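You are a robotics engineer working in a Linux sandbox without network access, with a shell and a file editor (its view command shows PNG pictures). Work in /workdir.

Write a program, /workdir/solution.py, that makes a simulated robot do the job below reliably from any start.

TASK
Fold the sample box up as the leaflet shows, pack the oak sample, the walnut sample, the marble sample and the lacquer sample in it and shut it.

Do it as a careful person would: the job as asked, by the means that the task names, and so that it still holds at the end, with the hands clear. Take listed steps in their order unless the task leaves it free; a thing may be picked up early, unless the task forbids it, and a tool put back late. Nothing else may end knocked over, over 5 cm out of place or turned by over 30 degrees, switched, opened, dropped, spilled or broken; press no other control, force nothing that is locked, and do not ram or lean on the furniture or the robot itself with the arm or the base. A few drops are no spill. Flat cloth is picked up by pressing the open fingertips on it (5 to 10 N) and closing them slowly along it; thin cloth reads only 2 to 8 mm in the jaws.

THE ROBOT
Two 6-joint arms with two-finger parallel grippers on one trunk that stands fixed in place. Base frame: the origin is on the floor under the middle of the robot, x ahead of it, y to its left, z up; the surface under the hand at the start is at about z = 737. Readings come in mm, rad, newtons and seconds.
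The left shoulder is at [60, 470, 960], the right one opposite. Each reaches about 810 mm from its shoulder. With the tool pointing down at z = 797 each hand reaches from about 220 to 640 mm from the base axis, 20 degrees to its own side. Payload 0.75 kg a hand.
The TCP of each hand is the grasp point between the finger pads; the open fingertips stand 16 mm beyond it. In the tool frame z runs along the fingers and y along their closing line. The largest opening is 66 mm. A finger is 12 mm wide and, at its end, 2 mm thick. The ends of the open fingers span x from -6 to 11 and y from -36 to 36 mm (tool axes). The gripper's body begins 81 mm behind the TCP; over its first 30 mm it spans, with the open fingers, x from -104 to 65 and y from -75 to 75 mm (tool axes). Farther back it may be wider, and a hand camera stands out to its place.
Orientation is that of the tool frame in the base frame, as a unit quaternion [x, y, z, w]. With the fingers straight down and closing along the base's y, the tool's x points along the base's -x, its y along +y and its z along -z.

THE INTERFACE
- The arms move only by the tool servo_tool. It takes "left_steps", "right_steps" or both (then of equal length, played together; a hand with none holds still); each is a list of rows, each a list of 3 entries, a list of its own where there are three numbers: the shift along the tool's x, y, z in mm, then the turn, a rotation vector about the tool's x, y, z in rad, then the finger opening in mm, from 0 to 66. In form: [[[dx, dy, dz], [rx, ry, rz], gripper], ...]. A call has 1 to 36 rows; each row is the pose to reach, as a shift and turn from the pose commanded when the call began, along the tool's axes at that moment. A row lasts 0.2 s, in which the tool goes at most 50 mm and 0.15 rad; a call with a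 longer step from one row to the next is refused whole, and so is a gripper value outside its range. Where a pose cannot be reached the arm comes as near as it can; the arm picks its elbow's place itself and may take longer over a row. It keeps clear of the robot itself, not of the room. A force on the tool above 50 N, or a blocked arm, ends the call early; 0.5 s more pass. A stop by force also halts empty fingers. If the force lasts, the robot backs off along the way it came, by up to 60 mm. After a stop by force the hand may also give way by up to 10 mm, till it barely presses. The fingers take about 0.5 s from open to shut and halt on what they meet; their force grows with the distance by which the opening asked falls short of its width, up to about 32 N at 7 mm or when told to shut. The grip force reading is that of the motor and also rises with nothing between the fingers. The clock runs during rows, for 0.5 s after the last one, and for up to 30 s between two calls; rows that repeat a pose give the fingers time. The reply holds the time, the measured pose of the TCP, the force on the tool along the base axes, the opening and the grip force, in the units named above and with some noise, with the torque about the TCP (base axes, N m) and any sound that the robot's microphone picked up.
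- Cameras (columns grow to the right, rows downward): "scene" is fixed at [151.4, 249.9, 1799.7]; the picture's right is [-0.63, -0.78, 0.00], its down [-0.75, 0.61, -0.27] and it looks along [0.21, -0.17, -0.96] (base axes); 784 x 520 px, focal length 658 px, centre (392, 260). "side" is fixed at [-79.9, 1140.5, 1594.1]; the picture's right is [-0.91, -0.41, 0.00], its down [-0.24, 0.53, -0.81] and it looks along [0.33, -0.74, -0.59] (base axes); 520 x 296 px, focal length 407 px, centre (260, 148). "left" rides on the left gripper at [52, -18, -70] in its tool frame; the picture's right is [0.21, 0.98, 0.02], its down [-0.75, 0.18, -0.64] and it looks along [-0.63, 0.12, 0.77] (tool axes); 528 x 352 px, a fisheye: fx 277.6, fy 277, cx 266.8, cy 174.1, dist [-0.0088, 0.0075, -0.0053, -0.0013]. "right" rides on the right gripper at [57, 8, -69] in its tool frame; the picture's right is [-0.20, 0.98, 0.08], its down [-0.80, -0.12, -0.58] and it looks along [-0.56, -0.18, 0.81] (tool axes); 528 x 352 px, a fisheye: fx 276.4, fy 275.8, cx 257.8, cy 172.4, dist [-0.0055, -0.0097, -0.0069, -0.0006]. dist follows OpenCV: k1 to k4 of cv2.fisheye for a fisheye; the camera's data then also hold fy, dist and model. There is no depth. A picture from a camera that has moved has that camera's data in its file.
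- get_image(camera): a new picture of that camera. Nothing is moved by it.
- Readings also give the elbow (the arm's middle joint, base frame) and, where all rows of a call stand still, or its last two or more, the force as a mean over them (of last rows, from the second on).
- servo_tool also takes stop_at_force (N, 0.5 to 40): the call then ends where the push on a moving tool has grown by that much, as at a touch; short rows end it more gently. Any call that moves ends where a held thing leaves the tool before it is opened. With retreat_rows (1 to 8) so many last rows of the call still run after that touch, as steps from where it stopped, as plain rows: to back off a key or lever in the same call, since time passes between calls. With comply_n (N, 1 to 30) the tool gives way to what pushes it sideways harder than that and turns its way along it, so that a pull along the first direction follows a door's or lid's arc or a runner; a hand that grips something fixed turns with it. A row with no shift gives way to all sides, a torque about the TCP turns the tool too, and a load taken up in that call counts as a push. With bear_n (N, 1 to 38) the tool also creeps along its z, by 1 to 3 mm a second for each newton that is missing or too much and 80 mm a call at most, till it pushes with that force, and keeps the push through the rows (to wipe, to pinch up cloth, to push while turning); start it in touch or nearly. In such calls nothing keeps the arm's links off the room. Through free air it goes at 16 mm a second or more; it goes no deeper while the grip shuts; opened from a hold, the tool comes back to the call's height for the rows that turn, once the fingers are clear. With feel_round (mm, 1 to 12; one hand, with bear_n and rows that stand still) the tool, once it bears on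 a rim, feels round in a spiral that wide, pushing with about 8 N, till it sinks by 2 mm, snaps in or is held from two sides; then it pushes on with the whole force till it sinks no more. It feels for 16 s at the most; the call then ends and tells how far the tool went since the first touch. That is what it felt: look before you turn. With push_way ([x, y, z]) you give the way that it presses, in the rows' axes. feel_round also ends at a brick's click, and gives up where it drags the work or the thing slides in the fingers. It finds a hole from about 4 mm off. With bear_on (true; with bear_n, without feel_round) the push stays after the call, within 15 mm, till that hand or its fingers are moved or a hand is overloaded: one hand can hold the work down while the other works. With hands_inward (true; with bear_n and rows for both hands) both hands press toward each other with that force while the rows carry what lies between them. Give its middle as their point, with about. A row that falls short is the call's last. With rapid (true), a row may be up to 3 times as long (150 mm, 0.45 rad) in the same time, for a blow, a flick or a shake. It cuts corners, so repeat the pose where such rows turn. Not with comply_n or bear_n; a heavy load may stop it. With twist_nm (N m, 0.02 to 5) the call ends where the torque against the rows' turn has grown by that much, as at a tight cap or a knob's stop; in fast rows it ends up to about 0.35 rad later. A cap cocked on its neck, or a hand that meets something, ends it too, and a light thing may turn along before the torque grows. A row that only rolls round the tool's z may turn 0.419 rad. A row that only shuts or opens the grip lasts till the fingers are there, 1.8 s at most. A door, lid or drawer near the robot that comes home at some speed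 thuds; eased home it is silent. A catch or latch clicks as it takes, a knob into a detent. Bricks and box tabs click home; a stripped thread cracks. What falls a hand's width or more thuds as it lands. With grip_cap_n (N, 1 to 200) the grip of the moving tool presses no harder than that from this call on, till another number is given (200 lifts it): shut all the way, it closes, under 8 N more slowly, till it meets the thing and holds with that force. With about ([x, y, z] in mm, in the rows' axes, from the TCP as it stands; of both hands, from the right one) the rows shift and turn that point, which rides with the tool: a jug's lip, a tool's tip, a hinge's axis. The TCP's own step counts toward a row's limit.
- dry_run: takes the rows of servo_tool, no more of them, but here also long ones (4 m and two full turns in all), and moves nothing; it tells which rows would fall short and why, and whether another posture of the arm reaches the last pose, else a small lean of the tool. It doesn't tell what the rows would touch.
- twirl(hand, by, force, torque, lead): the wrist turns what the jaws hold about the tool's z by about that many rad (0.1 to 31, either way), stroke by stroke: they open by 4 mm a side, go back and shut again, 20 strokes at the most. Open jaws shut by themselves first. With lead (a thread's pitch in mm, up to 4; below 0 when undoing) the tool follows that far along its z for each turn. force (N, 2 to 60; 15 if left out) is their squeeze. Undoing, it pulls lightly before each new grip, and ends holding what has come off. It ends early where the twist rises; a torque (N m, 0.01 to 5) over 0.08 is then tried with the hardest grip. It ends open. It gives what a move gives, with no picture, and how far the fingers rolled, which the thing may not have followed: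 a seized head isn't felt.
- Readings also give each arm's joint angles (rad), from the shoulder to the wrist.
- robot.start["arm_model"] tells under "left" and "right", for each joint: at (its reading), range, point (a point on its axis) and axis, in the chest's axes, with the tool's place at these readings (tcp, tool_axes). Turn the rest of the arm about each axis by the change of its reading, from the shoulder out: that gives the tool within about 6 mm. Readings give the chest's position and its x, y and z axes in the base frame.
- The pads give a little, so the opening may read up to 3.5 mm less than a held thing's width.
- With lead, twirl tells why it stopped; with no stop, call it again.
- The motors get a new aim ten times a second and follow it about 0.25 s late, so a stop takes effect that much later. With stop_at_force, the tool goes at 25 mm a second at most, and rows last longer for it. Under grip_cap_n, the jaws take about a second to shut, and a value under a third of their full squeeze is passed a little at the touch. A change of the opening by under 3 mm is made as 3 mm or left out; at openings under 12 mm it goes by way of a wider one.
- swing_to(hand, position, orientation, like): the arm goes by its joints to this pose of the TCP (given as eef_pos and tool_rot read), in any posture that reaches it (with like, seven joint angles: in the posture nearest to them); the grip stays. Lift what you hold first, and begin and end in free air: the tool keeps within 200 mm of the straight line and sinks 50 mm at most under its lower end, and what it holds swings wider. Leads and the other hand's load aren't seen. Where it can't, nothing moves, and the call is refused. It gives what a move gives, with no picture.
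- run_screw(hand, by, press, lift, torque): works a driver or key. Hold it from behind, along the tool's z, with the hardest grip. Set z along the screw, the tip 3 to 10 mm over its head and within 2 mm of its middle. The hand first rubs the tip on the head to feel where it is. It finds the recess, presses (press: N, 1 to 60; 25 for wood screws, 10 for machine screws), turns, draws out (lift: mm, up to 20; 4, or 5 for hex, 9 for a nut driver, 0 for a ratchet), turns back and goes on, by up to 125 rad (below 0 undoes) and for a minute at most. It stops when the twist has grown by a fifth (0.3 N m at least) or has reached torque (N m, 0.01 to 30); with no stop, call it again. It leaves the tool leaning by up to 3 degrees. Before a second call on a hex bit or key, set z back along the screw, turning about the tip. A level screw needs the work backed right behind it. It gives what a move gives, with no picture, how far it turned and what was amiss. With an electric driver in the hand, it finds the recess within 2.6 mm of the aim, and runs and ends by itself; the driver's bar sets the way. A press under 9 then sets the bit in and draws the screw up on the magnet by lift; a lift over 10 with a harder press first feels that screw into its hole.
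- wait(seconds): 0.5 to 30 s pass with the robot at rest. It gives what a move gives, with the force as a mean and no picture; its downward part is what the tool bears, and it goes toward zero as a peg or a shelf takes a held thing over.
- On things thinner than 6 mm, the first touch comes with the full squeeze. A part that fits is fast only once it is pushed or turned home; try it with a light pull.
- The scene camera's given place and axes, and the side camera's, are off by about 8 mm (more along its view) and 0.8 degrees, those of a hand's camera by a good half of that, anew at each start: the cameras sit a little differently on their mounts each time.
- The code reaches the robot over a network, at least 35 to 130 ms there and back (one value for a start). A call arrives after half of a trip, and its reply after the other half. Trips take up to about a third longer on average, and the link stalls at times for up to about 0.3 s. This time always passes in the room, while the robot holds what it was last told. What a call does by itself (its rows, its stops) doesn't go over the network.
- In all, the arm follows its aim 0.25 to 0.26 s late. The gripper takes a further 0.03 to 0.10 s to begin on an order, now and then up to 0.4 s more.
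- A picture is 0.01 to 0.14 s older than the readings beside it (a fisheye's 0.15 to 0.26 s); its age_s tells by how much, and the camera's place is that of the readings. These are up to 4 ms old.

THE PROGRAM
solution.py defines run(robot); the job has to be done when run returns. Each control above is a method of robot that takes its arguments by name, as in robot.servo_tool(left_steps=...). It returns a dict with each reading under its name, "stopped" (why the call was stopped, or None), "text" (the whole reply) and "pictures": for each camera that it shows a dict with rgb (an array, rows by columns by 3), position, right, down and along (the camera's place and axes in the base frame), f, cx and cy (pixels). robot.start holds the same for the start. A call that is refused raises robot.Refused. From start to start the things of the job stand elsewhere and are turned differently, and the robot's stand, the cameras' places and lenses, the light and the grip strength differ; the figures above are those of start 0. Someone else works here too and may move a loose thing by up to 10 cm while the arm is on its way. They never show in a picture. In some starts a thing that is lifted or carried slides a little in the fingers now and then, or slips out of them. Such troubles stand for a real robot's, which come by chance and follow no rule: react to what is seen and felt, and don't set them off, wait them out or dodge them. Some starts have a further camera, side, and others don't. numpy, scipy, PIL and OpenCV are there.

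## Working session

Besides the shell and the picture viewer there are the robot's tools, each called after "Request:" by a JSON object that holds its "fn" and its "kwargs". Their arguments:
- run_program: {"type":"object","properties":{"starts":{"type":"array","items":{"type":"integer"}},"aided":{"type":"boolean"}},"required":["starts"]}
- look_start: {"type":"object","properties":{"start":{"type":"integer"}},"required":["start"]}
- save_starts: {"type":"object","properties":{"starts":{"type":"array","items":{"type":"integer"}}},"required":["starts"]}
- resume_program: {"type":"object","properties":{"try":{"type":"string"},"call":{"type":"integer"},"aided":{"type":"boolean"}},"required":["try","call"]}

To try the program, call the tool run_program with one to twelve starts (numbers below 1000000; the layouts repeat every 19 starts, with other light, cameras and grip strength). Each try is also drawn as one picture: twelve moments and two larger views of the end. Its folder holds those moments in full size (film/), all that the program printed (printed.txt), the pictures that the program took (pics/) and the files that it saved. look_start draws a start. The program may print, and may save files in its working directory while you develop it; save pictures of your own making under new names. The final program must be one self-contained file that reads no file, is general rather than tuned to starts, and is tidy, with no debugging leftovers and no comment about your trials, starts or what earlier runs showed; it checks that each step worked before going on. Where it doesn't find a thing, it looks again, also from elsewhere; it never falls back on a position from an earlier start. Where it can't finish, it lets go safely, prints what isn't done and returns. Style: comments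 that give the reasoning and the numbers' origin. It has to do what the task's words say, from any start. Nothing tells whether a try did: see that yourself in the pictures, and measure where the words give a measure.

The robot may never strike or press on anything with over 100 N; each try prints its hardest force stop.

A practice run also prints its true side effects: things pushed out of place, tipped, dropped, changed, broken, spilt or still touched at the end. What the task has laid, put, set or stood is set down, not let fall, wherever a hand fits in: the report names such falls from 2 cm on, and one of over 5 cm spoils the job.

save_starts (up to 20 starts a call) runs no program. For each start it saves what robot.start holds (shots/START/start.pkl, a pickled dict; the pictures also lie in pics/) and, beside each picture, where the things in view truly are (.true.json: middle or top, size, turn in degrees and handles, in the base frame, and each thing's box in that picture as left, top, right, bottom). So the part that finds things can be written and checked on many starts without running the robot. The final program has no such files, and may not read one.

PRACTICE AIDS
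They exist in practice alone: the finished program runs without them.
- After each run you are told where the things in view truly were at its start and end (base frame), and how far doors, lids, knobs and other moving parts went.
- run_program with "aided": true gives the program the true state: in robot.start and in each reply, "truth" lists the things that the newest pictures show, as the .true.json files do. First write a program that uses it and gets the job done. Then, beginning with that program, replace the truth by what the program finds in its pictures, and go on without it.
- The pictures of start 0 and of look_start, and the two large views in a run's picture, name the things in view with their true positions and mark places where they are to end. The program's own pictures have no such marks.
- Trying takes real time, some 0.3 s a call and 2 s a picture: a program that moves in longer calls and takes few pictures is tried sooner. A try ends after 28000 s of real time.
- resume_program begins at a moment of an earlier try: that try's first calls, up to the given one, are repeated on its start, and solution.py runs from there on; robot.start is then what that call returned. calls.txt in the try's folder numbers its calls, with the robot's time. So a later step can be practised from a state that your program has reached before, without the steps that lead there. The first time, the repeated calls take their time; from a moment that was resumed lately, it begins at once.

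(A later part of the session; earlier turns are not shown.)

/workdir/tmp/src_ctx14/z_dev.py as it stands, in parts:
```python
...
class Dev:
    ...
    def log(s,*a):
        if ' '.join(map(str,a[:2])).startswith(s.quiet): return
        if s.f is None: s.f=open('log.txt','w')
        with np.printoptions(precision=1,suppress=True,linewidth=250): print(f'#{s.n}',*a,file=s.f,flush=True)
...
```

Request:
{"fn": "run_program", "kwargs": {"starts": [48,50,41,42,44,45,47,51], "aided": true}}

```text
start 48: the program ran to its end; ended at 1798 s after 799 calls; force stops 0; side effects: none; picture: runs/122_start48/film.png
truly, at the start (base frame, mm): sample box middle [321.0, 123.0, 738.0], turned 24.0 degrees; oak sample middle [632.0, -154.0, 745.0], turned 67.0 degrees; sample box inside top [321.0, 124.0, 740.0], turned 24.0 degrees; walnut sample middle [515.0, 144.0, 745.0], turned -55.0 degrees; marble sample middle [453.0, -104.0, 745.0], turned -92.0 degrees; lacquer sample middle [536.0, -8.0, 745.0], turned 119.0 degrees; sample box right side middle [427.0, 170.0, 738.0], turned to 0.0 degrees (shut 90.0, open 0.0); sample box right back ear middle [381.0, 271.0, 738.0], turned to 0.0 degrees (shut 90.0, open 0.0); sample box back wall middle [276.0, 224.0, 738.0], turned to -0.0 degrees (shut 90.0, open 0.0); sample box inner wall middle [389.0, -28.0, 738.0], turned to 0.0 degrees (shut 90.0, open 0.0); sample box right front ear middle [473.0, 68.0, 738.0], turned to -0.0 degrees (shut 90.0, open 0.0); sample box wall top middle [378.0, -3.0, 738.0], turned to -0.0 degrees (shut 90.0, open 0.0); sample box front wall middle [367.0, 22.0, 738.0], turned to -0.0 degrees (shut 90.0, open 0.0); sample box left front ear middle [262.0,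 -27.0, 738.0], turned to -0.0 degrees (shut 90.0, open 0.0); sample box right lid wing middle [327.0, 366.0, 738.0], turned to 0.0 degrees (shut 90.0, open 0.0); sample box lid middle [232.0, 320.0, 738.0], turned to 0.0 degrees (shut 90.0, open 0.0)
truly, at the end (base frame, mm): sample box middle [415.0, -34.0, 738.0], turned -1.0 degrees; oak sample middle [451.0, 9.0, 748.0], turned 177.0 degrees; sample box inside top [415.0, -32.0, 740.0], turned -1.0 degrees; walnut sample middle [380.0, 3.0, 748.0], turned 0.0 degrees; marble sample middle [446.0, -70.0, 748.0], turned 0.0 degrees; lacquer sample middle [378.0, -66.0, 748.0], turned 178.0 degrees; leaflet middle [595.0, 410.0, 869.0], turned -51.0 degrees; sample box left front ear middle [352.0, -116.0, 762.0], turned to 89.6 degrees (shut 90.0, open 0.0); sample box wall top middle [414.0, -117.0, 786.0], turned to 89.3 degrees (shut 90.0, open 0.0); sample box front wall middle [414.0, -120.0, 762.0], turned to 89.4 degrees (shut 90.0, open 0.0); sample box inner wall middle [415.0, -113.0, 763.0], turned to 89.8 degrees (shut 90.0, open 0.0); sample box lid flap middle [415.0, -109.0, 766.0], turned to 86.9 degrees (shut 90.0, open 0.0); sample box right front ear middle [477.0, -118.0, 762.0], turned to 89.6 degrees (shut 90.0, open 0.0); sample box left back ear middle [352.0, 51.0, 762.0], turned to 89.4 degrees (shut 90.0, open 0.0); sample box left side middle [324.0, -32.0, 762.0], turned to 89.6 degrees (shut 90.0, open 0.0); sample box left lid wing middle [329.0, -29.0, 767.0], turned to 92.2 degrees (shut 90.0, open 0.0)
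truly, parts that move: sample box right side turns from 90 (shut) to 0 (open) degrees: 0 at the start, 0 to 134.3 on the way, 89.3 at the end; sample box right back ear turns from 90 (shut) to 0 (open) degrees: 0 at the start, -0.3 to 156.4 on the way, 89.4 at the end; sample box back wall turns from 90 (shut) to 0 (open) degrees: -0 at the start, -2.3 to 90.6 on the way, 87.4 at the end; sample box inner wall turns from 90 (shut) to 0 (open) degrees: 0 at the start, -0.3 to 124.4 on the way, 89.8 at the end; sample box right front ear turns from 90 (shut) to 0 (open) degrees: -0 at the start, -0.4 to 147.4 on the way, 89.6 at the end; sample box wall top turns from 90 (shut) to 0 (open) degrees: -0 at the start, -0.1 to 94 on the way, 89.3 at the end; sample box front wall turns from 90 (shut) to 0 (open) degrees: -0 at the start, -0.1 to 90.6 on the way, 89.4 at the end; sample box left front ear turns from 90 (shut) to 0 (open) degrees: -0 at the start, -5.9 to 141.4 on the way, 89.6 at the end

start 50: the program ran to its end; ended at 2003 s after 892 calls; force stops 0; side effects: none; picture: runs/122_start50/film.png
truly, at the start (base frame, mm): sample box middle [275.0, 244.0, 739.0], turned 43.0 degrees; oak sample middle [517.0, 18.0, 746.0], turned -51.0 degrees; sample box inside top [274.0, 245.0, 740.0], turned 43.0 degrees; walnut sample middle [426.0, 23.0, 746.0], turned -90.0 degrees; marble sample middle [566.0, 128.0, 746.0], turned -27.0 degrees; lacquer sample middle [546.0, 226.0, 746.0], turned -101.0 degrees; sample box left front ear middle [268.0, 82.0, 739.0], turned to -0.0 degrees (shut 90.0, open 0.0); sample box inner wall middle [388.0, 123.0, 739.0], turned to 0.0 degrees (shut 90.0, open 0.0); sample box wall top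 middle [370.0, 143.0, 739.0], turned to -0.0 degrees (shut 90.0, open 0.0); sample box front wall middle [351.0, 163.0, 739.0], turned to -0.0 degrees (shut 90.0, open 0.0); sample box right side middle [360.0, 323.0, 739.0], turned to 0.0 degrees (shut 90.0, open 0.0); sample box left side middle [191.0, 164.0, 739.0], turned to 0.0 degrees (shut 90.0, open 0.0); leaflet middle [486.0, 574.0, 870.0], turned -42.0 degrees; sample box right front ear middle [437.0, 241.0, 739.0], turned to -0.0 degrees (shut 90.0, open 0.0); sample box right back ear middle [284.0, 403.0, 739.0], turned to 0.0 degrees (shut 90.0, open 0.0); sample box back wall middle [200.0, 324.0, 739.0], turned to -0.0 degrees (shut 90.0, open 0.0)
truly, at the end (base frame, mm): sample box middle [426.0, 22.0, 739.0], turned 13.0 degrees; oak sample middle [453.0, 74.0, 749.0], turned 14.0 degrees; sample box inside top [426.0, 24.0, 740.0], turned 13.0 degrees; walnut sample middle [388.0, 61.0, 749.0], turned 14.0 degrees; marble sample middle [466.0, -5.0, 749.0], turned 14.0 degrees; lacquer sample middle [403.0, -21.0, 749.0], turned -167.0 degrees; leaflet middle [486.0, 574.0, 870.0], turned -42.0 degrees; sample box left back ear middle [344.0, 89.0, 763.0], turned to 89.4 degrees (shut 90.0, open 0.0); sample box back wall middle [406.0, 108.0, 763.0], turned to 87.4 degrees (shut 90.0, open 0.0); sample box left front ear middle [384.0, -73.0, 763.0], turned to 89.6 degrees (shut 90.0, open 0.0); sample box right back ear middle [470.0, 118.0, 763.0], turned to 89.4 degrees (shut 90.0, open 0.0); sample box wall top middle [445.0, -59.0, 787.0], turned to 88.2 degrees (shut 90.0, open 0.0); sample box front wall middle [446.0, -62.0, 763.0], turned to 89.4 degrees (shut 90.0, open 0.0);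 sample box inner wall middle [444.0, -56.0, 764.0], turned to 91.0 degrees (shut 90.0, open 0.0); sample box lid flap middle [443.0, -51.0, 767.0], turned to 86.9 degrees (shut 90.0, open 0.0); sample box lid middle [424.0, 29.0, 787.0], turned to 92.7 degrees (shut 90.0, open 0.0)
truly, parts that move: sample box left front ear turns from 90 (shut) to 0 (open) degrees: -0 at the start, -1.6 to 143.5 on the way, 89.6 at the end; sample box inner wall turns from 90 (shut) to 0 (open) degrees: 0 at the start, -0.4 to 122.4 on the way, 91 at the end; sample box wall top turns from 90 (shut) to 0 (open) degrees: -0 at the start, -0.1 to 93.8 on the way, 88.2 at the end; sample box front wall turns from 90 (shut) to 0 (open) degrees: -0 at the start, -0.1 to 93.5 on the way, 89.4 at the end; sample box right side turns from 90 (shut) to 0 (open) degrees: 0 at the start, 0 to 134.2 on the way, 89.6 at the end; sample box left side turns from 90 (shut) to 0 (open) degrees: 0 at the start, 0 to 135.1 on the way, 89.7 at the end; sample box right front ear turns from 90 (shut) to 0 (open) degrees: -0 at the start, -2.1 to 153.7 on the way, 89.6 at the end; sample box right back ear turns from 90 (shut) to 0 (open) degrees: 0 at the start, -0.2 to 157.6 on the way, 89.4 at the end

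start 41: the program ran to its end; ended at 1849 s after 798 calls; force stops 0; side effects: none; picture: runs/122_start41/film.png
truly, at the start (base frame, mm): sample box middle [424.0, 181.0, 735.0], turned 3.0 degrees; oak sample middle [276.0, -15.0, 743.0], turned 98.0 degrees; sample box inside top [424.0, 182.0, 736.0], turned 3.0 degrees; walnut sample middle [410.0, -159.0, 743.0], turned -80.0 degrees; marble sample middle [541.0, -130.0, 743.0], turned 77.0 degrees; lacquer sample middle [433.0, -62.0, 743.0], turned 95.0 degrees; sample box left side middle [309.0, 174.0, 735.0], turned to 0.0 degrees (shut 90.0, open 0.0); sample box front wall middle [430.0, 70.0, 735.0], turned to -0.0 degrees (shut 90.0, open 0.0); sample box back wall middle [418.0, 291.0, 735.0], turned to -0.0 degrees (shut 90.0, open 0.0); sample box left front ear middle [315.0, 62.0, 735.0], turned to -0.0 degrees (shut 90.0, open 0.0); sample box left back ear middle [303.0, 284.0, 735.0], turned to 0.0 degrees (shut 90.0, open 0.0); sample box wall top middle [432.0, 43.0, 735.0], turned to -0.0 degrees (shut 90.0, open 0.0); sample box right side middle [540.0, 187.0, 735.0], turned to 0.0 degrees (shut 90.0, open 0.0); sample box inner wall middle [433.0, 16.0, 735.0], turned to 0.0 degrees (shut 90.0, open 0.0); sample box right front ear middle [546.0, 75.0, 735.0], turned to -0.0 degrees (shut 90.0, open 0.0); sample box right back ear middle [533.0, 297.0, 735.0], turned to 0.0 degrees (shut 90.0, open 0.0)
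truly, at the end (base frame, mm): sample box middle [400.0, -28.0, 735.0], turned 1.0 degrees; oak sample middle [432.0, 14.0, 746.0], turned 0.0 degrees; sample box inside top [400.0, -27.0, 736.0], turned 1.0 degrees; walnut sample middle [370.0, 7.0, 746.0], turned 1.0 degrees; marble sample middle [433.0, -61.0, 746.0], turned -178.0 degrees; lacquer sample middle [366.0, -68.0, 746.0], turned 1.0 degrees; sample box left front ear middle [339.0, -112.0, 759.0], turned to 89.6 degrees (shut 90.0, open 0.0); sample box wall top middle [401.0, -112.0, 783.0], turned to 81.6 degrees (shut 90.0, open 0.0); sample box front wall middle [401.0, -115.0, 759.0], turned to 89.5 degrees (shut 90.0, open 0.0); sample box inner wall middle [401.0, -108.0, 760.0], turned to 97.4 degrees (shut 90.0, open 0.0); sample box lid flap middle [401.0, -103.0, 764.0], turned to 87.2 degrees (shut 90.0, open 0.0); sample box right front ear middle [464.0, -111.0, 759.0], turned to 89.6 degrees (shut 90.0, open 0.0); sample box left back ear middle [335.0, 54.0, 759.0], turned to 89.5 degrees (shut 90.0, open 0.0); sample box back wall middle [399.0, 59.0, 759.0], turned to 87.4 degrees (shut 90.0, open 0.0); sample box left side middle [309.0, -29.0, 759.0], turned to 89.2 degrees (shut 90.0, open 0.0); sample box left lid wing middle [314.0, -25.0, 765.0], turned to 93.3 degrees (shut 90.0, open 0.0)
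truly, parts that move: sample box left side turns from 90 (shut) to 0 (open) degrees: 0 at the start, 0 to 135.8 on the way, 89.2 at the end; sample box front wall turns from 90 (shut) to 0 (open) degrees: -0 at the start, -0.1 to 91.9 on the way, 89.5 at the end; sample box back wall turns from 90 (shut) to 0 (open) degrees: -0 at the start, -0.2 to 90.6 on the way, 87.4 at the end; sample box left front ear turns from 90 (shut) to 0 (open) degrees: -0 at the start, -2.8 to 144.8 on the way, 89.6 at the end; sample box left back ear turns from 90 (shut) to 0 (open) degrees: 0 at the start, -2.8 to 155.7 on the way, 89.5 at the end; sample box wall top turns from 90 (shut) to 0 (open) degrees: -0 at the start, -0 to 97.5 on the way, 81.6 at the end; sample box right side turns from 90 (shut) to 0 (open) degrees: 0 at the start, 0 to 132.6 on the way, 89.2 at the end; sample box inner wall turns from 90 (shut) to 0 (open) degrees: 0 at the start, -0.3 to 111 on the way, 97.4 at the end

start 42: the program ran to its end; ended at 1916 s after 845 calls; force stops 1, the hardest at 68 N; side effects: none; picture: runs/122_start42/film.png
truly, at the start (base frame, mm): sample box middle [411.0, 118.0, 733.0], turned 6.0 degrees; oak sample middle [558.0, -128.0, 740.0], turned 19.0 degrees; sample box inside top [411.0, 120.0, 734.0], turned 6.0 degrees; walnut sample middle [422.0, -217.0, 740.0], turned -43.0 degrees; marble sample middle [517.0, -280.0, 740.0], turned -156.0 degrees; lacquer sample middle [331.0, -157.0, 740.0], turned 121.0 degrees; sample box left side middle [296.0, 105.0, 733.0], turned to 0.0 degrees (shut 90.0, open 0.0); sample box left front ear middle [309.0, -6.0, 733.0], turned to -0.0 degrees (shut 90.0, open 0.0); sample box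 front wall middle [424.0, 8.0, 733.0], turned to -0.0 degrees (shut 90.0, open 0.0); sample box wall top middle [427.0, -19.0, 733.0], turned to -0.0 degrees (shut 90.0, open 0.0); sample box left back ear middle [284.0, 215.0, 733.0], turned to 0.0 degrees (shut 90.0, open 0.0); sample box back wall middle [399.0, 229.0, 733.0], turned to -0.0 degrees (shut 90.0, open 0.0); sample box inner wall middle [430.0, -46.0, 733.0], turned to 0.0 degrees (shut 90.0, open 0.0); sample box right side middle [526.0, 131.0, 733.0], turned to 0.0 degrees (shut 90.0, open 0.0); sample box right front ear middle [539.0, 20.0, 733.0], turned to -0.0 degrees (shut 90.0, open 0.0); sample box right back ear middle [513.0, 241.0, 733.0], turned to 0.0 degrees (shut 90.0, open 0.0)
truly, at the end (base frame, mm): sample box middle [406.0, -42.0, 733.0], turned 2.0 degrees; oak sample middle [437.0, -4.0, 743.0], turned -176.0 degrees; sample box inside top [406.0, -41.0, 734.0], turned 2.0 degrees; walnut sample middle [371.0, -5.0, 743.0], turned 2.0 degrees; marble sample middle [439.0, -76.0, 743.0], turned -178.0 degrees; lacquer sample middle [375.0, -77.0, 743.0], turned -179.0 degrees; sample box left front ear middle [346.0, -128.0, 757.0], turned to 89.6 degrees (shut 90.0, open 0.0); sample box wall top middle [408.0, -126.0, 781.0], turned to 88.1 degrees (shut 90.0, open 0.0); sample box front wall middle [409.0, -129.0, 757.0], turned to 89.4 degrees (shut 90.0, open 0.0); sample box inner wall middle [408.0, -122.0, 757.0], turned to 91.0 degrees (shut 90.0, open 0.0); sample box lid flap middle [408.0, -118.0, 760.0], turned to 86.8 degrees (shut 90.0, open 0.0); sample box right front ear middle [471.0, -124.0, 757.0], turned to 89.6 degrees (shut 90.0, open 0.0); sample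 box left side middle [314.0, -45.0, 757.0], turned to 89.3 degrees (shut 90.0, open 0.0); sample box left lid wing middle [320.0, -41.0, 762.0], turned to 92.9 degrees (shut 90.0, open 0.0); sample box left back ear middle [338.0, 39.0, 757.0], turned to 89.4 degrees (shut 90.0, open 0.0); sample box lid middle [406.0, -35.0, 780.0], turned to 92.8 degrees (shut 90.0, open 0.0)
truly, parts that move: sample box left side turns from 90 (shut) to 0 (open) degrees: 0 at the start, 0 to 134.7 on the way, 89.3 at the end; sample box left front ear turns from 90 (shut) to 0 (open) degrees: -0 at the start, -1 to 144.1 on the way, 89.6 at the end; sample box front wall turns from 90 (shut) to 0 (open) degrees: -0 at the start, -0.1 to 93.8 on the way, 89.4 at the end; sample box wall top turns from 90 (shut) to 0 (open) degrees: -0 at the start, -0 to 91 on the way, 88.1 at the end; sample box left back ear turns from 90 (shut) to 0 (open) degrees: 0 at the start, -1 to 155 on the way, 89.4 at the end; sample box back wall turns from 90 (shut) to 0 (open) degrees: -0 at the start, -0.7 to 90.6 on the way, 87.4 at the end; sample box inner wall turns from 90 (shut) to 0 (open) degrees: 0 at the start, -0.2 to 120.5 on the way, 91 at the end; sample box right side turns from 90 (shut) to 0 (open) degrees: 0 at the start, 0 to 135.1 on the way, 89.3 at the end

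start 44: the program ran to its end; ended at 2016 s after 877 calls; force stops 1, the hardest at 50 N; side effects: none; picture: runs/122_start44/film.png
truly, at the start (base frame, mm): sample box middle [345.0, 307.0, 740.0], turned 17.0 degrees; oak sample middle [500.0, 26.0, 748.0], turned -1.0 degrees; sample box inside top [344.0, 308.0, 742.0], turned 17.0 degrees; walnut sample middle [383.0, -49.0, 748.0], turned -178.0 degrees; marble sample middle [270.0, -27.0, 748.0], turned 157.0 degrees; lacquer sample middle [477.0, -122.0, 748.0], turned 107.0 degrees; sample box right side middle [455.0, 341.0, 740.0], turned to 0.0 degrees (shut 90.0, open 0.0); sample box right back ear middle [422.0, 446.0, 740.0], turned to 0.0 degrees (shut 90.0, open 0.0); sample box back wall middle [312.0, 413.0, 740.0], turned to -0.0 degrees (shut 90.0, open 0.0); leaflet middle [648.0, 406.0, 871.0], turned -76.0 degrees; sample box right front ear middle [488.0, 233.0, 740.0], turned to -0.0 degrees (shut 90.0, open 0.0); sample box front wall middle [377.0, 201.0, 740.0], turned to -0.0 degrees (shut 90.0, open 0.0); sample box right lid wing middle [381.0, 547.0, 740.0], turned to 0.0 degrees (shut 90.0, open 0.0); sample box lid middle [281.0, 513.0, 740.0], turned to 0.0 degrees (shut 90.0, open 0.0); sample box left side middle [234.0, 273.0, 740.0], turned to 0.0 degrees (shut 90.0, open 0.0); sample box left back ear middle [202.0, 378.0, 740.0], turned to 0.0 degrees (shut 90.0, open 0.0)
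truly, at the end (base frame, mm): sample box middle [394.0, -32.0, 740.0], turned 1.0 degrees; oak sample middle [427.0, 12.0, 751.0], turned 3.0 degrees; sample box inside top [394.0, -31.0, 742.0], turned 1.0 degrees; walnut sample middle [364.0, 7.0, 751.0], turned -179.0 degrees; marble sample middle [430.0, -61.0, 751.0], turned -179.0 degrees; lacquer sample middle [362.0, -66.0, 751.0], turned -179.0 degrees; sample box left front ear middle [334.0, -117.0, 764.0], turned to 89.6 degrees (shut 90.0, open 0.0); sample box wall top middle [396.0, -116.0, 789.0], turned to 81.0 degrees (shut 90.0, open 0.0); sample box front wall middle [396.0, -119.0, 764.0], turned to 89.5 degrees (shut 90.0, open 0.0); sample box inner wall middle [396.0, -112.0, 766.0], turned to 98.0 degrees (shut 90.0, open 0.0); sample box lid flap middle [396.0, -108.0, 762.0], turned to 84.9 degrees (shut 90.0, open 0.0); sample box right front ear middle [458.0, -114.0, 765.0], turned to 89.6 degrees (shut 90.0, open 0.0); leaflet middle [648.0, 406.0, 871.0], turned -76.0 degrees; sample box left back ear middle [328.0, 50.0, 764.0], turned to 89.4 degrees (shut 90.0, open 0.0); sample box back wall middle [392.0, 55.0, 764.0], turned to 87.5 degrees (shut 90.0, open 0.0); sample box left side middle [303.0, -34.0, 764.0], turned to 89.7 degrees (shut 90.0, open 0.0)
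truly, parts that move: sample box right side turns from 90 (shut) to 0 (open) degrees: 0 at the start, 0 to 133.2 on the way, 89.6 at the end; sample box right back ear turns from 90 (shut) to 0 (open) degrees: 0 at the start, 0 to 156.5 on the way, 89.4 at the end; sample box back wall turns from 90 (shut) to 0 (open) degrees: -0 at the start, -1 to 90.6 on the way, 87.5 at the end; sample box right front ear turns from 90 (shut) to 0 (open) degrees: -0 at the start, -0.1 to 146.7 on the way, 89.6 at the end; sample box front wall turns from 90 (shut) to 0 (open) degrees: -0 at the start, -0.1 to 90.6 on the way, 89.5 at the end; sample box right lid wing turns from 90 (shut) to 0 (open) degrees: 0 at the start, 0 to 152.8 on the way, 90.8 at the end; sample box lid turns from 90 (shut) to 0 (open) degrees: 0 at the start, -3.1 to 94.8 on the way, 94.8 at the end; sample box left side turns from 90 (shut) to 0 (open) degrees: 0 at the start, 0 to 134.6 on the way, 89.7 at the end

start 45: the program ran to its end; ended at 1688 s after 756 calls; force stops 0; side effects: none; picture: runs/122_start45/film.png
truly, at the start (base frame, mm): sample box middle [379.0, 164.0, 734.0], turned 13.0 degrees; oak sample middle [431.0, -102.0, 741.0], turned 3.0 degrees; sample box inside top [379.0, 166.0, 735.0], turned 13.0 degrees; walnut sample middle [492.0, -225.0, 741.0], turned -179.0 degrees; marble sample middle [391.0, -264.0, 741.0], turned -126.0 degrees; lacquer sample middle [316.0, -112.0, 741.0], turned 12.0 degrees; sample box left side middle [266.0, 139.0, 734.0], turned to 0.0 degrees (shut 90.0, open 0.0); sample box front wall middle [403.0, 56.0, 734.0], turned to -0.0 degrees (shut 90.0, open 0.0); sample box left front ear middle [291.0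, 29.0, 734.0], turned to -0.0 degrees (shut 90.0, open 0.0); sample box wall top middle [409.0, 29.0, 734.0], turned to -0.0 degrees (shut 90.0, open 0.0); sample box inner wall middle [415.0, 3.0, 734.0], turned to 0.0 degrees (shut 90.0, open 0.0); sample box back wall middle [355.0, 272.0, 734.0], turned to -0.0 degrees (shut 90.0, open 0.0); sample box left back ear middle [242.0, 246.0, 734.0], turned to 0.0 degrees (shut 90.0, open 0.0); sample box right side middle [492.0, 190.0, 734.0], turned to 0.0 degrees (shut 90.0, open 0.0); sample box right front ear middle [516.0, 80.0, 734.0], turned to -0.0 degrees (shut 90.0, open 0.0); sample box right back ear middle [467.0, 297.0, 734.0], turned to 0.0 degrees (shut 90.0, open 0.0)
truly, at the end (base frame, mm): sample box middle [396.0, -23.0, 734.0], turned 1.0 degrees; oak sample middle [578.0, -212.0, 741.0], turned -64.0 degrees; sample box inside top [396.0, -21.0, 735.0], turned 1.0 degrees; walnut sample middle [509.0, -273.0, 741.0], turned 114.0 degrees; marble sample middle [295.0, -292.0, 741.0], turned -53.0 degrees; lacquer sample middle [316.0, -392.0, 741.0], turned -74.0 degrees; sample box lid flap middle [393.0, 294.0, 734.0], turned to 0.0 degrees (shut 90.0, open 0.0); sample box left lid wing middle [288.0, 195.0, 734.0], turned to 0.0 degrees (shut 90.0, open 0.0); sample box lid middle [394.0, 193.0, 734.0], turned to 0.0 degrees (shut 90.0, open 0.0); sample box wall top middle [397.0, -138.0, 775.0], turned to 56.5 degrees (shut 90.0, open 0.0); sample box inner wall middle [397.0, -117.0, 791.0], turned to 38.1 degrees (shut 90.0, open 0.0); sample box left front ear middle [330.0, -109.0, 762.0], turned to 85.2 degrees (shut 90.0, open 0.0); sample box front wall middle [397.0, -124.0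, 753.0], turned to 52.8 degrees (shut 90.0, open 0.0); sample box right lid wing middle [499.0, 197.0, 734.0], turned to 0.0 degrees (shut 90.0, open 0.0); sample box right front ear middle [464.0, -108.0, 762.0], turned to 85.4 degrees (shut 90.0, open 0.0); sample box left back ear middle [326.0, 59.0, 762.0], turned to 91.6 degrees (shut 90.0, open 0.0)
truly, parts that move: sample box left side turns from 90 (shut) to 0 (open) degrees: 0 at the start, 0 to 134.2 on the way, 80.1 at the end; sample box front wall turns from 90 (shut) to 0 (open) degrees: -0 at the start, -0.1 to 94.2 on the way, 52.8 at the end; sample box left front ear turns from 90 (shut) to 0 (open) degrees: -0 at the start, -0.4 to 143.9 on the way, 85.2 at the end; sample box wall top turns from 90 (shut) to 0 (open) degrees: -0 at the start, -0.1 to 97.5 on the way, 56.5 at the end; sample box inner wall turns from 90 (shut) to 0 (open) degrees: 0 at the start, -0.2 to 66.8 on the way, 38.1 at the end; sample box back wall turns from 90 (shut) to 0 (open) degrees: -0 at the start, -0.4 to 0.5 on the way, -0 at the end; sample box left back ear turns from 90 (shut) to 0 (open) degrees: 0 at the start, -0.1 to 154.7 on the way, 91.6 at the end; sample box right side turns from 90 (shut) to 0 (open) degrees: 0 at the start, 0 to 134.3 on the way, 80.2 at the end
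Could not fold and lock the front wall: the box was not recognised.

start 47: the program ran to its end; ended at 1751 s after 745 calls; force stops 0; side effects: none; picture: runs/122_start47/film.png
truly, at the start (base frame, mm): sample box middle [412.0, 219.0, 739.0], turned -13.0 degrees; oak sample middle [319.0, -197.0, 746.0], turned 74.0 degrees; sample box inside top [413.0, 221.0, 741.0], turned -13.0 degrees; walnut sample middle [614.0, -166.0, 746.0], turned 9.0 degrees; marble sample middle [310.0, -34.0, 746.0], turned -129.0 degrees; lacquer sample middle [447.0, -78.0, 746.0], turned -33.0 degrees; sample box left front ear middle [274.0, 136.0, 739.0], turned to -0.0 degrees (shut 90.0, open 0.0); sample box front wall middle [387.0, 111.0, 739.0], turned to -0.0 degrees (shut 90.0, open 0.0); sample box wall top middle [381.0, 84.0, 739.0], turned to -0.0 degrees (shut 90.0, open 0.0); sample box inner wall middle [375.0, 58.0, 739.0], turned to 0.0 degrees (shut 90.0, open 0.0); sample box left side middle [300.0, 245.0, 739.0], turned to 0.0 degrees (shut 90.0, open 0.0); sample box right front ear middle [499.0, 83.0, 739.0], turned to -0.0 degrees (shut 90.0, open 0.0); sample box right side middle [525.0, 193.0, 739.0], turned to 0.0 degrees (shut 90.0, open 0.0); sample box left back ear middle [325.0, 353.0, 739.0], turned to 0.0 degrees (shut 90.0, open 0.0); sample box back wall middle [438.0, 327.0, 739.0], turned to -0.0 degrees (shut 90.0, open 0.0); sample box right back ear middle [550.0, 300.0, 739.0], turned to 0.0 degrees (shut 90.0, open 0.0)
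truly, at the end (base frame, mm): sample box middle [397.0, -34.0, 739.0], turned 0.0 degrees; oak sample middle [433.0, 5.0, 749.0], turned 0.0 degrees; sample box inside top [397.0, -32.0, 741.0], turned 0.0 degrees; walnut sample middle [363.0, 1.0, 749.0], turned 0.0 degrees; marble sample middle [435.0, -71.0, 749.0], turned -1.0 degrees; lacquer sample middle [364.0, -69.0, 749.0], turned -2.0 degrees; sample box left front ear middle [334.0, -117.0, 764.0], turned to 89.6 degrees (shut 90.0, open 0.0); sample box wall top middle [397.0, -118.0, 787.0], turned to 87.7 degrees (shut 90.0, open 0.0); sample box front wall middle [397.0, -121.0, 763.0], turned to 89.4 degrees (shut 90.0, open 0.0); sample box inner wall middle [397.0, -114.0, 764.0], turned to 91.4 degrees (shut 90.0, open 0.0); sample box lid flap middle [397.0, -109.0, 767.0], turned to 86.8 degrees (shut 90.0, open 0.0); sample box right front ear middle [459.0, -118.0, 763.0], turned to 89.6 degrees (shut 90.0, open 0.0); sample box left back ear middle [333.0, 50.0, 763.0], turned to 89.4 degrees (shut 90.0, open 0.0); sample box back wall middle [397.0, 54.0, 763.0], turned to 87.4 degrees (shut 90.0, open 0.0); sample box left side middle [305.0, -34.0, 763.0], turned to 89.2 degrees (shut 90.0, open 0.0); sample box left lid wing middle [311.0, -30.0, 768.0], turned to 91.9 degrees (shut 90.0, open 0.0)
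truly, parts that move: sample box left front ear turns from 90 (shut) to 0 (open) degrees: -0 at the start, -3.8 to 142.6 on the way, 89.6 at the end; sample box front wall turns from 90 (shut) to 0 (open) degrees: -0 at the start, -0.1 to 90.6 on the way, 89.4 at the end; sample box wall top turns from 90 (shut) to 0 (open) degrees: -0 at the start, -0.2 to 93.9 on the way, 87.7 at the end; sample box inner wall turns from 90 (shut) to 0 (open) degrees: 0 at the start, -0.3 to 124.9 on the way, 91.4 at the end; sample box left side turns from 90 (shut) to 0 (open) degrees: 0 at the start, 0 to 136.3 on the way, 89.2 at the end; sample box right front ear turns from 90 (shut) to 0 (open) degrees: -0 at the start, -0.4 to 147.9 on the way, 89.6 at the end; sample box right side turns from 90 (shut) to 0 (open) degrees: 0 at the start, 0 to 132.9 on the way, 89.6 at the end; sample box left back ear turns from 90 (shut) to 0 (open) degrees: 0 at the start, -3.8 to 156.4 on the way, 89.4 at the end

start 51: the program ran to its end; ended at 1835 s after 811 calls; force stops 0; side effects: none; picture: runs/122_start51/film.png
truly, at the start (base frame, mm): sample box middle [481.0, 33.0, 735.0], turned 7.0 degrees; oak sample middle [460.0, -227.0, 742.0], turned -83.0 degrees; sample box inside top [480.0, 34.0, 736.0], turned 7.0 degrees; walnut sample middle [374.0, -199.0, 742.0], turned 96.0 degrees; marble sample middle [605.0, -163.0, 742.0], turned -25.0 degrees; lacquer sample middle [304.0, -123.0, 742.0], turned -31.0 degrees; sample box left side middle [366.0, 19.0, 735.0], turned to -0.0 degrees (shut 90.0, open 0.0); sample box left back ear middle [353.0, 128.0, 735.0], turned to 0.0 degrees (shut 90.0, open 0.0); sample box left front ear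 middle [379.0, -93.0, 735.0], turned to -0.0 degrees (shut 90.0, open 0.0); sample box back wall middle [467.0, 143.0, 735.0], turned to -0.0 degrees (shut 90.0, open 0.0); sample box inner wall middle [500.0, -131.0, 735.0], turned to 0.0 degrees (shut 90.0, open 0.0); sample box front wall middle [494.0, -77.0, 735.0], turned to 0.0 degrees (shut 90.0, open 0.0); sample box left lid wing middle [350.0, 238.0, 735.0], turned to 0.0 degrees (shut 90.0, open 0.0); sample box wall top middle [497.0, -105.0, 735.0], turned to 0.0 degrees (shut 90.0, open 0.0); sample box lid middle [455.0, 247.0, 735.0], turned to 0.0 degrees (shut 90.0, open 0.0); sample box right side middle [595.0, 46.0, 735.0], turned to 0.0 degrees (shut 90.0, open 0.0)
truly, at the end (base frame, mm): sample box middle [390.0, -43.0, 735.0], turned 1.0 degrees; oak sample middle [425.0, 0.0, 745.0], turned 1.0 degrees; sample box inside top [390.0, -41.0, 736.0], turned 1.0 degrees; walnut sample middle [357.0, -3.0, 745.0], turned -179.0 degrees; marble sample middle [426.0, -73.0, 745.0], turned 3.0 degrees; lacquer sample middle [361.0, -74.0, 745.0], turned 2.0 degrees; sample box left front ear middle [329.0, -128.0, 759.0], turned to 89.6 degrees (shut 90.0, open 0.0); sample box wall top middle [392.0, -126.0, 783.0], turned to 90.9 degrees (shut 90.0, open 0.0); sample box front wall middle [392.0, -130.0, 759.0], turned to 89.4 degrees (shut 90.0, open 0.0); sample box inner wall middle [392.0, -122.0, 759.0], turned to 88.3 degrees (shut 90.0, open 0.0); sample box lid flap middle [392.0, -118.0, 763.0], turned to 86.8 degrees (shut 90.0, open 0.0); sample box right front ear middle [454.0, -125.0, 759.0], turned to 89.6 degrees (shut 90.0, open 0.0); sample box left side middle [298.0,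 -45.0, 759.0], turned to 89.6 degrees (shut 90.0, open 0.0); sample box left lid wing middle [303.0, -41.0, 764.0], turned to 92.7 degrees (shut 90.0, open 0.0); sample box left back ear middle [323.0, 39.0, 759.0], turned to 89.4 degrees (shut 90.0, open 0.0); sample box back wall middle [388.0, 45.0, 759.0], turned to 87.4 degrees (shut 90.0, open 0.0)
truly, parts that move: sample box left side turns from 90 (shut) to 0 (open) degrees: -0 at the start, -0 to 134.2 on the way, 89.6 at the end; sample box left back ear turns from 90 (shut) to 0 (open) degrees: 0 at the start, -0.2 to 155.3 on the way, 89.4 at the end; sample box left front ear turns from 90 (shut) to 0 (open) degrees: -0 at the start, -0.2 to 141.8 on the way, 89.6 at the end; sample box back wall turns from 90 (shut) to 0 (open) degrees: -0 at the start, -0.4 to 90.6 on the way, 87.4 at the end; sample box inner wall turns from 90 (shut) to 0 (open) degrees: 0 at the start, -1.1 to 109.7 on the way, 88.3 at the end; sample box front wall turns from 90 (shut) to 0 (open) degrees: 0 at the start, -0.1 to 90.5 on the way, 89.4 at the end; sample box left lid wing turns from 90 (shut) to 0 (open) degrees: 0 at the start, 0 to 155.8 on the way, 92.7 at the end; sample box wall top turns from 90 (shut) to 0 (open) degrees: 0 at the start, -0.1 to 94 on the way, 90.9 at the end
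```

```bash
cd /workdir; python3 dev/sum.py 122 | cut -c1-260; sed -n '/===== 9/,$p' runs/122_start45/log.txt | grep -v tipped | cut -c1-170 | head -34; grep -B4 -A1 "!! .*force" runs/122_start42/log.txt runs/122_start44/log.txt -h | cut -c1-170
```

```text
## 122_start41 last step 18 pushes 6 maxerr 5 
  [2]#230 the left side did not come up LS135 RS131 RBE157 LBE156 RFE144 LFE145 rWT69 rWT81 rWT83 RW153 LW156 FL111 bFL100 fL92
## 122_start42 last step 18 pushes 4 maxerr 4 
  [1]#92 the oak sample has moved 
  [2]#199 the left side did not come up LS134 
  [3]#295 the right side did not come up RS135 RBE157 LBE154 RFE142 LFE144 
  [9]#566 the right arm was stopped:  at 68 N  rWT75 rWT88 RW155 LW157 FL111 bFL106 fL93
## 122_start44 last step 18 pushes 7 maxerr 5 
  [1]#106 the oak sample has moved LS134 RS132 RBE156 LBE154 RFE147 LFE145 
  [9]#510 the inner wall did not come up pWT65 rWT75 
  [9]#599 the right arm was stopped:  at 50 N  [9]tight-17 
  [9]#609 the right arm finds no free way [9]tight-19 RW152 LW155 FL111 
  [18]#806 the left arm does not reach [ 362.  266. 1099.] bFL105 fL92 
  [18]#861 the lid is not flush fL95
## 122_start45 last step 9 pushes 7 maxerr 22 
  [2]#231 the left side did not come up LS134 RS134 RBE159 LBE155 RFE146 LFE144 pWT77 
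  [9]#587 the front wall's tabs did not click home rWT96 
  [9]#681 the front wall's tabs did not click home [9]#699 share 0.47 
  [9]#699 the box was not recognised [9]#707 share 0.46 
  [9]#707 the box was not recognised [9]#713 share 0.46 
  [9]#713 the box was not recognised [9]#719 share 0.46 
  [9]#719 the box was not recognised [9]#725 share 0.46 
  [9]#725 the box was not recognised [9]#731 share 0.46 
  [9]#731 the box was not recognised [9]#737 share 0.46 
  [9]#737 the box was not recognised [9]#743 share 0.46 
  [9]#743 the box was not recognised [9]#749 share 0.46 
  [9]#749 the box was not recognised [9]#755 share 0.46 
  [9]#755 the box was not recognised
## 122_start47 last step 18 pushes 4 maxerr 2 
  [2]#196 the left side did not come up LS135 RS132 RBE156 LBE156 RFE148 LFE142 pWT54 rWT86 rWT94 RW151 LW155 FL111 
  [17]#667 a finger came down on the lacquer sample bFL102 fL93
## 122_start48 last step 18 pushes 5 maxerr 2 LS136 RS134 RBE156 LBE155 RFE147 LFE141 pWT55 rWT84 rWT94 RW153 LW155 FL110 fL93
## 122_start50 last step 18 pushes 7 maxerr 6 
  [2]#308 the left side did not come up LS135 RS134 RBE158 LBE155 RFE154 LFE144 pWT57 rWT80 rWT93 RW151 LW154 FL111 
  [16]#793 the marble sample does not lie in its place in the box bFL108 fL93
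## 122_start51 last step 18 pushes 7 maxerr 5 LS134 RS130 RBE159 LBE155 RFE146 LFE142 
  [9]#487 the inner wall did not come up rWT94 RW152 LW155 FL110 bFL101 fL93
#520 ===== 9 fold and lock the front wall t=1142
#523 plan lift the inner wall right (0, 0, -1) 30 30
#527   drop 2.7 lag -1,0,0 push 0,0,-21 w65.3 F24 err -10,1,-2,0 
#541   look 0.98 [400. -22.] 0 err -8,4,-2,0 WT=9(est 3) IW=2(est 11)
#542 held fold the front wall (35, 0, -1) 19 ((0, 40, 2), 0, 0, -1, 66.0) 24 19 False
#553   look 0.98 [402. -24.] 0 err -7,3,-2,0 WT=9(est 4)
#560   up lag 1,-3,0 push 0,0,0 w62.3 F11 err -10,0,-2,-1 FW=87 WT=26 IW=10 LS=79 RFE=89 LFE=90
#563   curl lag 0,-3,-2 push 0,0,-3 w62.3 F14 err -10,0,-2,-1 FW=94 WT=35 IW=13 RFE=112 LFE=110
#566   curl lag 0,0,2 push 0,0,-4 w63.0 F14 err -10,0,-2,-1 WT=53 LFE=112
#567   curl lag 0,2,4 push 0,0,-5 w55.1 F9 err -10,0,-2,-1 WT=56 IW=15
#569   curl lag 0,3,10 push 0,0,-14 w47.9 F14 err -10,0,-2,-1 WT=63 RS=82 LS=82 RFE=115 LFE=115
#573   curl lag 2,3,9 push 0,0,-13 w41.8 F28 err -13,2,-2,-1 FW=92 WT=81 IW=18 RS=92 LS=92
#575   curl lag 3,8,17 push 0,0,-22 w32.8 F31 err -13,3,-2,-1 
#577   curl lag 3,10,22 push 0,0,-22 w30.8 F37 err -13,3,-2,-1 
#579   curl lag 3,14,26 push 0,0,-22 w30.1 F38 err -14,3,-2,-1 IW=22 RFE=113
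#580   pinch lag 3,14,25 push 0,0,-22 w29.5 F36 err -14,3,-2,-1 WT=77 IW=28 RFE=110 LFE=110
#587   look 0.87 [403.  34.] 2 err -8,12,-2,0 FW=53(est 43) WT=45(est 29) IW=13(est 39) RS=80 LS=80 RFE=87 LFE=86
#587 SETBACK the front wall's tabs did not click home
#592   look 0.75 [404.  34.] 2 err -7,12,-2,0 FW=53(est 43) WT=45(est 28) IW=13(est 38)
#592 goal [392.  -35.  729.8] 0
#593 plan draw the box along left ('left side', 0, 0, -1) 8 8
#600   pushed by haul lag 0,0,1 push 0,0,0 w2.0 F17 err 7,76,-2,1 
#606   look 0.85 [392. -38.] 1 err -8,4,-2,0 FW=53(est 44) WT=45(est 29) IW=13(est 38)
#606 held fold the front wall (35, 0, -1) 37 ((0, 40, 2), 0, 0, -1, 66.0) 20 25 False
#617   look 0.82 [392. -32.] 1 err -8,11,-2,0 FW=53(est 43) WT=45(est 29) IW=13(est 38)
#624   up lag 1,-4,0 push 0,0,0 w61.9 F11 err -8,11,-2,0 FW=83 WT=52 RFE=90 LFE=90
#626   curl lag 1,-4,-4 push 0,0,-3 w61.9 F9 err -8,11,-2,0 WT=57 IW=18 RFE=94 LFE=94
#629   curl lag 1,-1,0 push 0,0,-3 w62.6 F11 err -8,11,-2,0 FW=88 WT=62 IW=22 RS=83 LS=83 RFE=100 LFE=100
#630   curl lag 2,-2,2 push 0,0,-4 w55.6 F7 err -8,11,-2,0 WT=66
#631 !! servo_tool stopped in row 3 (right hand): the held thing left the tool; the commanded pose is now the measured one
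#634 !! servo_tool stopped in row 1 (right hand): the held thing left the tool; the commanded pose is now the measured one
#636   curl lag 3,-3,4 push 0,0,-6 w46.4 F4 err -9,11,-2,0 FW=91 WT=73 RS=87 LS=87
#640 !! servo_tool stopped in row 3 (right hand): the held thing left the tool; the commanded pose is now the measured one
#642   curl lag -2,-1,-1 push 0,0,-3 w38.5 F12 err -5,9,-2,0 WT=96 RS=90 LS=90 RFE=93 LFE=93
#554   curl lag -1,-1,-4 push 0,0,-3 w9.6 F14 err -5,5,-4,-1 tilt2 WT=61 IW=118 RS=88 LS=88 RFE=90 LFE=90
#555   pinch lag -1,0,-4 push 0,0,-3 w8.2 F9 err -5,4,-5,-1 tilt2 
#561   thumb (20, 34, 1) lag 0,-1,4 push 0,0,0 w0.0 F8 err -6,2,0,-1 tilt5 
#565   thumb lag 1,0,1 push 0,0,-44 w0.0 F38 err -6,2,2,-1 tilt6 WT=63
#566 !! servo_tool stopped in row 4 (left hand): the force on the tool passed its limit at 68 N (the readings are from after the stop); the commanded pose is now the meas
#566 SETBACK the right arm was stopped: stopped in row 4 (left hand): the force on the tool passed its limit at 68 N (the readings are from after the stop); the commanded
--
#596   thumb lag 2,-2,1 push 0,0,-44 w0.0 F35 err 4,-1,-2,-1 
#597   rock 14 L32 lag 0,7,1 push 0,0,-10 w14.3 F13 err 5,-1,-2,-1 WT=75 IW=105
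#598 !! wait heard: click, click
#598   thumb lag 2,-1,0 push 0,0,-44 w0.0 F32 err 4,-1,-2,-1 WT=82 IW=99
#599 !! servo_tool stopped in row 19 (right hand): the force on the tool passed its limit at 50 N (the readings are from after the stop); the commanded pose is now the me
#599 SETBACK the right arm was stopped: stopped in row 19 (right hand): the force on the tool passed its limit at 50 N (the readings are from after the stop); the command
```

```bash
cd /workdir && cat > dev/front.py <<'E'
import re,glob,sys
for d in sorted(glob.glob('/workdir/runs/*/log.txt')):
    n=int(d.split('/')[-2].split('_')[0])
    if n<int(sys.argv[1]): continue
    A={}; out=''; on=False; k=0
    for l in open(d):
        if '=====' in l: on='===== 9' in l
        for a,v in re.findall(r' ([A-Z]+)=(-?\d+)',l): A[a]=int(v)
        if not on: continue
        w=l.split(); g=lambda *x:'/'.join(str(A.get(i,0)) for i in x); e=re.search(r'err (\S+)',l); e=e and ','.join(e.group(1).split(',')[1:3])
        if w[1]=='look': last=f" [{g('FW','WT','IW')} e{e}]"
        if w[1]=='up': out+=last+f" up {g('FW','WT','IW')} e{e}"; k=0; mx=0;me=0
        if w[1]=='curl':
            k+=1; mx=max(mx,A.get('FW',0)); me=max(me,A.get('RFE',0),A.get('LFE',0))
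            if k==2: out+=f" c {g('FW','WT','IW')}"
        if w[1]=='pinch': out+=f" max {mx},{me} p {g('WT','IW')} {re.search(r'w[0-9]+',l).group()}{' T'+re.search(r'tilt(.)',l).group(1) if 'tilt' in l else ''}"
        if w[1]=='rock': out+=f" r{A['WT']}F{re.search(r' F([0-9]+)',l).group(1)}"
        if 'click' in l and '!!' in l: out+='*'
        if w[1]=='SETBACK' and 'come up' not in l: out+=' X'
    print(d.split('/')[-2].replace('start',''),out[:260])
E
python3 dev/front.py 116
```

```text
116_1  [0/0/16 e3,-3] up 85/11/36 e0,-3 c 88/14/70 max 91,92 p 56/124 w8 r75F10* r91F9 r94F11
116_12  [0/3/13 e-4,-2] up 86/14/30 e-6,-2 c 93/24/53 max 93,104 p 57/122 w8 X [52/32/72 e-1,-2] up 68/32/72 e-1,-2 c 77/32/69 max 90,97 p 60/119 w8 X [51/33/72 e0,-2] up 69/33/69 e0,-2 c 76/33/69 max 89,98 p 60/119 w8 X [51/33/71 e0,-2] up 68/33/69 e0,-2 c 77/33/67 
116_14  [0/2/17 e-1,-1] up 84/12/36 e-2,-1 c 86/15/72 max 91,91 p 56/123 w8 T1 r79F14* r94F7
116_15  [0/4/12 e-2,1] up 84/17/30 e-4,1 c 92/32/43 max 92,105 p 58/121 w8* r81F11 r94F11
116_2  [0/6/10 e2,-1] up 80/26/28 e0,-1 c 84/33/54 max 89,90 p 57/124 w8 T2* r82F12 r94F12
116_8  [0/1/16 e1,0] up 86/11/33 e-1,0 c 91/15/62 max 91,94 p 57/123 w8 r73F13* r88F10 r94F7
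117_0  [0/1/15 e-1,1] up 82/13/40 e-3,1 c 88/15/73 max 90,90 p 56/123 w8 r78F11* r93F9
117_11  [0/2/16 e5,0] up 85/12/32 e2,0 c 91/16/64 max 91,93 p 52/124 w9 T1 r79F11* r94F8
117_12  X [0/0/13 e-4,-3] up 83/10/40 e-5,-3 c 88/13/72 max 91,96 p 57/122 w7 r79F14* r93F12
117_16  [0/1/13 e-3,0] up 87/10/30 e-7,0 c 93/22/54 max 93,106 p 58/123 w8* r81F10 r91F8
117_17  [0/6/8 e-3,-1] up 88/18/20 e-6,-1 c 94/43/28 max 94,110 p 71/108 w8 T2 r78F15 r71F17 r66F17 r64F17 r64F18 X [53/43/68 e1,-1] up 72/40/64 e2,-1 c 80/40/64 max 89,95 p 66/113 w8* r88F11 r94F11
117_5  [0/8/9 e2,0] up 86/24/20 e2,0 c 92/42/31 max 92,103 p 71/109 w8* r92F12 r92F13
118_22 
118_23  [0/8/6 e1,0] up 87/24/15 e-2,0 c 93/46/21 max 93,114 p 70/109 w8* r94F11 r94F13
118_24  [0/13/2 e1,0] up 84/34/11 e-1,0 c 89/58/21 max 91,97 p 91/72 w18* r82F14 r89F14
118_25  [0/10/5 e-1,0] up 77/38/17 e-4,0 c 79/59/27 max 90,92 p 64/115 w8* r94F10 r94F12
118_26  [0/3/14 e1,1] up 87/12/29 e-1,1 c 93/26/46 max 93,109 p 58/122 w7 r76F13* r90F12 r94F12
118_28  [0/2/15 e2,-3] up 89/11/28 e0,-3 c 93/30/47 max 93,110 p 58/122 w8 r71F10* r86F7 r92F7
118_29 
118_31  X X [0/18/-1 e-3,-2] up 80/43/9 e-4,-2 c 86/63/13 max 90,99 p 79/101 w8* r94F13
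118_32  [0/12/2 e2,-1] up 76/45/14 e-3,-1 c 80/68/18 max 88,96 p 70/110 w8* r94F12
118_37  [0/1/18 e4,-3] up 89/9/32 e3,-3 c 93/18/63 max 93,105 p 54/123 w8 r75F10* r88F9 r94F12
119_22 
120_31 
121_29 
122_41  [0/11/3 e2,0] up 84/31/11 e-1,0 c 92/46/26 max 92,99 p 97/64 w18 r69F11* r81F9 r83F16
122_42  [0/6/10 e0,2] up 88/16/21 e-3,2 c 94/40/30 max 94,111 p 61/118 w8 T2 X [53/36/70 e4,2] up 70/36/68 e4,2 c 76/36/68 max 89,90 p 58/120 w8 r75F9* r88F9
122_44  [0/17/-1 e-1,-2] up 74/51/10 e-5,-2 c 78/74/12 max 90,104 p 65/115 w8 r75F13* X X
122_45  [0/9/2 e3,-2] up 87/26/10 e0,-2 c 94/53/13 max 94,115 p 77/28 w29 X [53/45/13 e11,-2] up 83/52/13 e11,-2 c 88/62/22 max 91,100 p 96/63 w19 r94F14 r94F15 r94F16 r94F17 r96F18 X X X X X X X X X X X
122_47  [0/5/12 e2,-2] up 83/20/31 e0,-2 c 88/28/56 max 90,91 p 54/124 w9 T1* r86F10 r94F9
122_48  [0/4/11 e0,-2] up 83/18/28 e-3,-2 c 84/28/58 max 89,91 p 55/124 w9 T1* r84F9 r94F13
122_50  [0/4/13 e-4,-2] up 86/15/27 e-4,-2 c 93/32/40 max 93,111 p 57/122 w8* r80F11 r93F11
122_51  [0/16/-1 e3,0] up 78/45/10 e0,0 c 80/69/13 max 88,99 p 70/110 w8* r94F11
```

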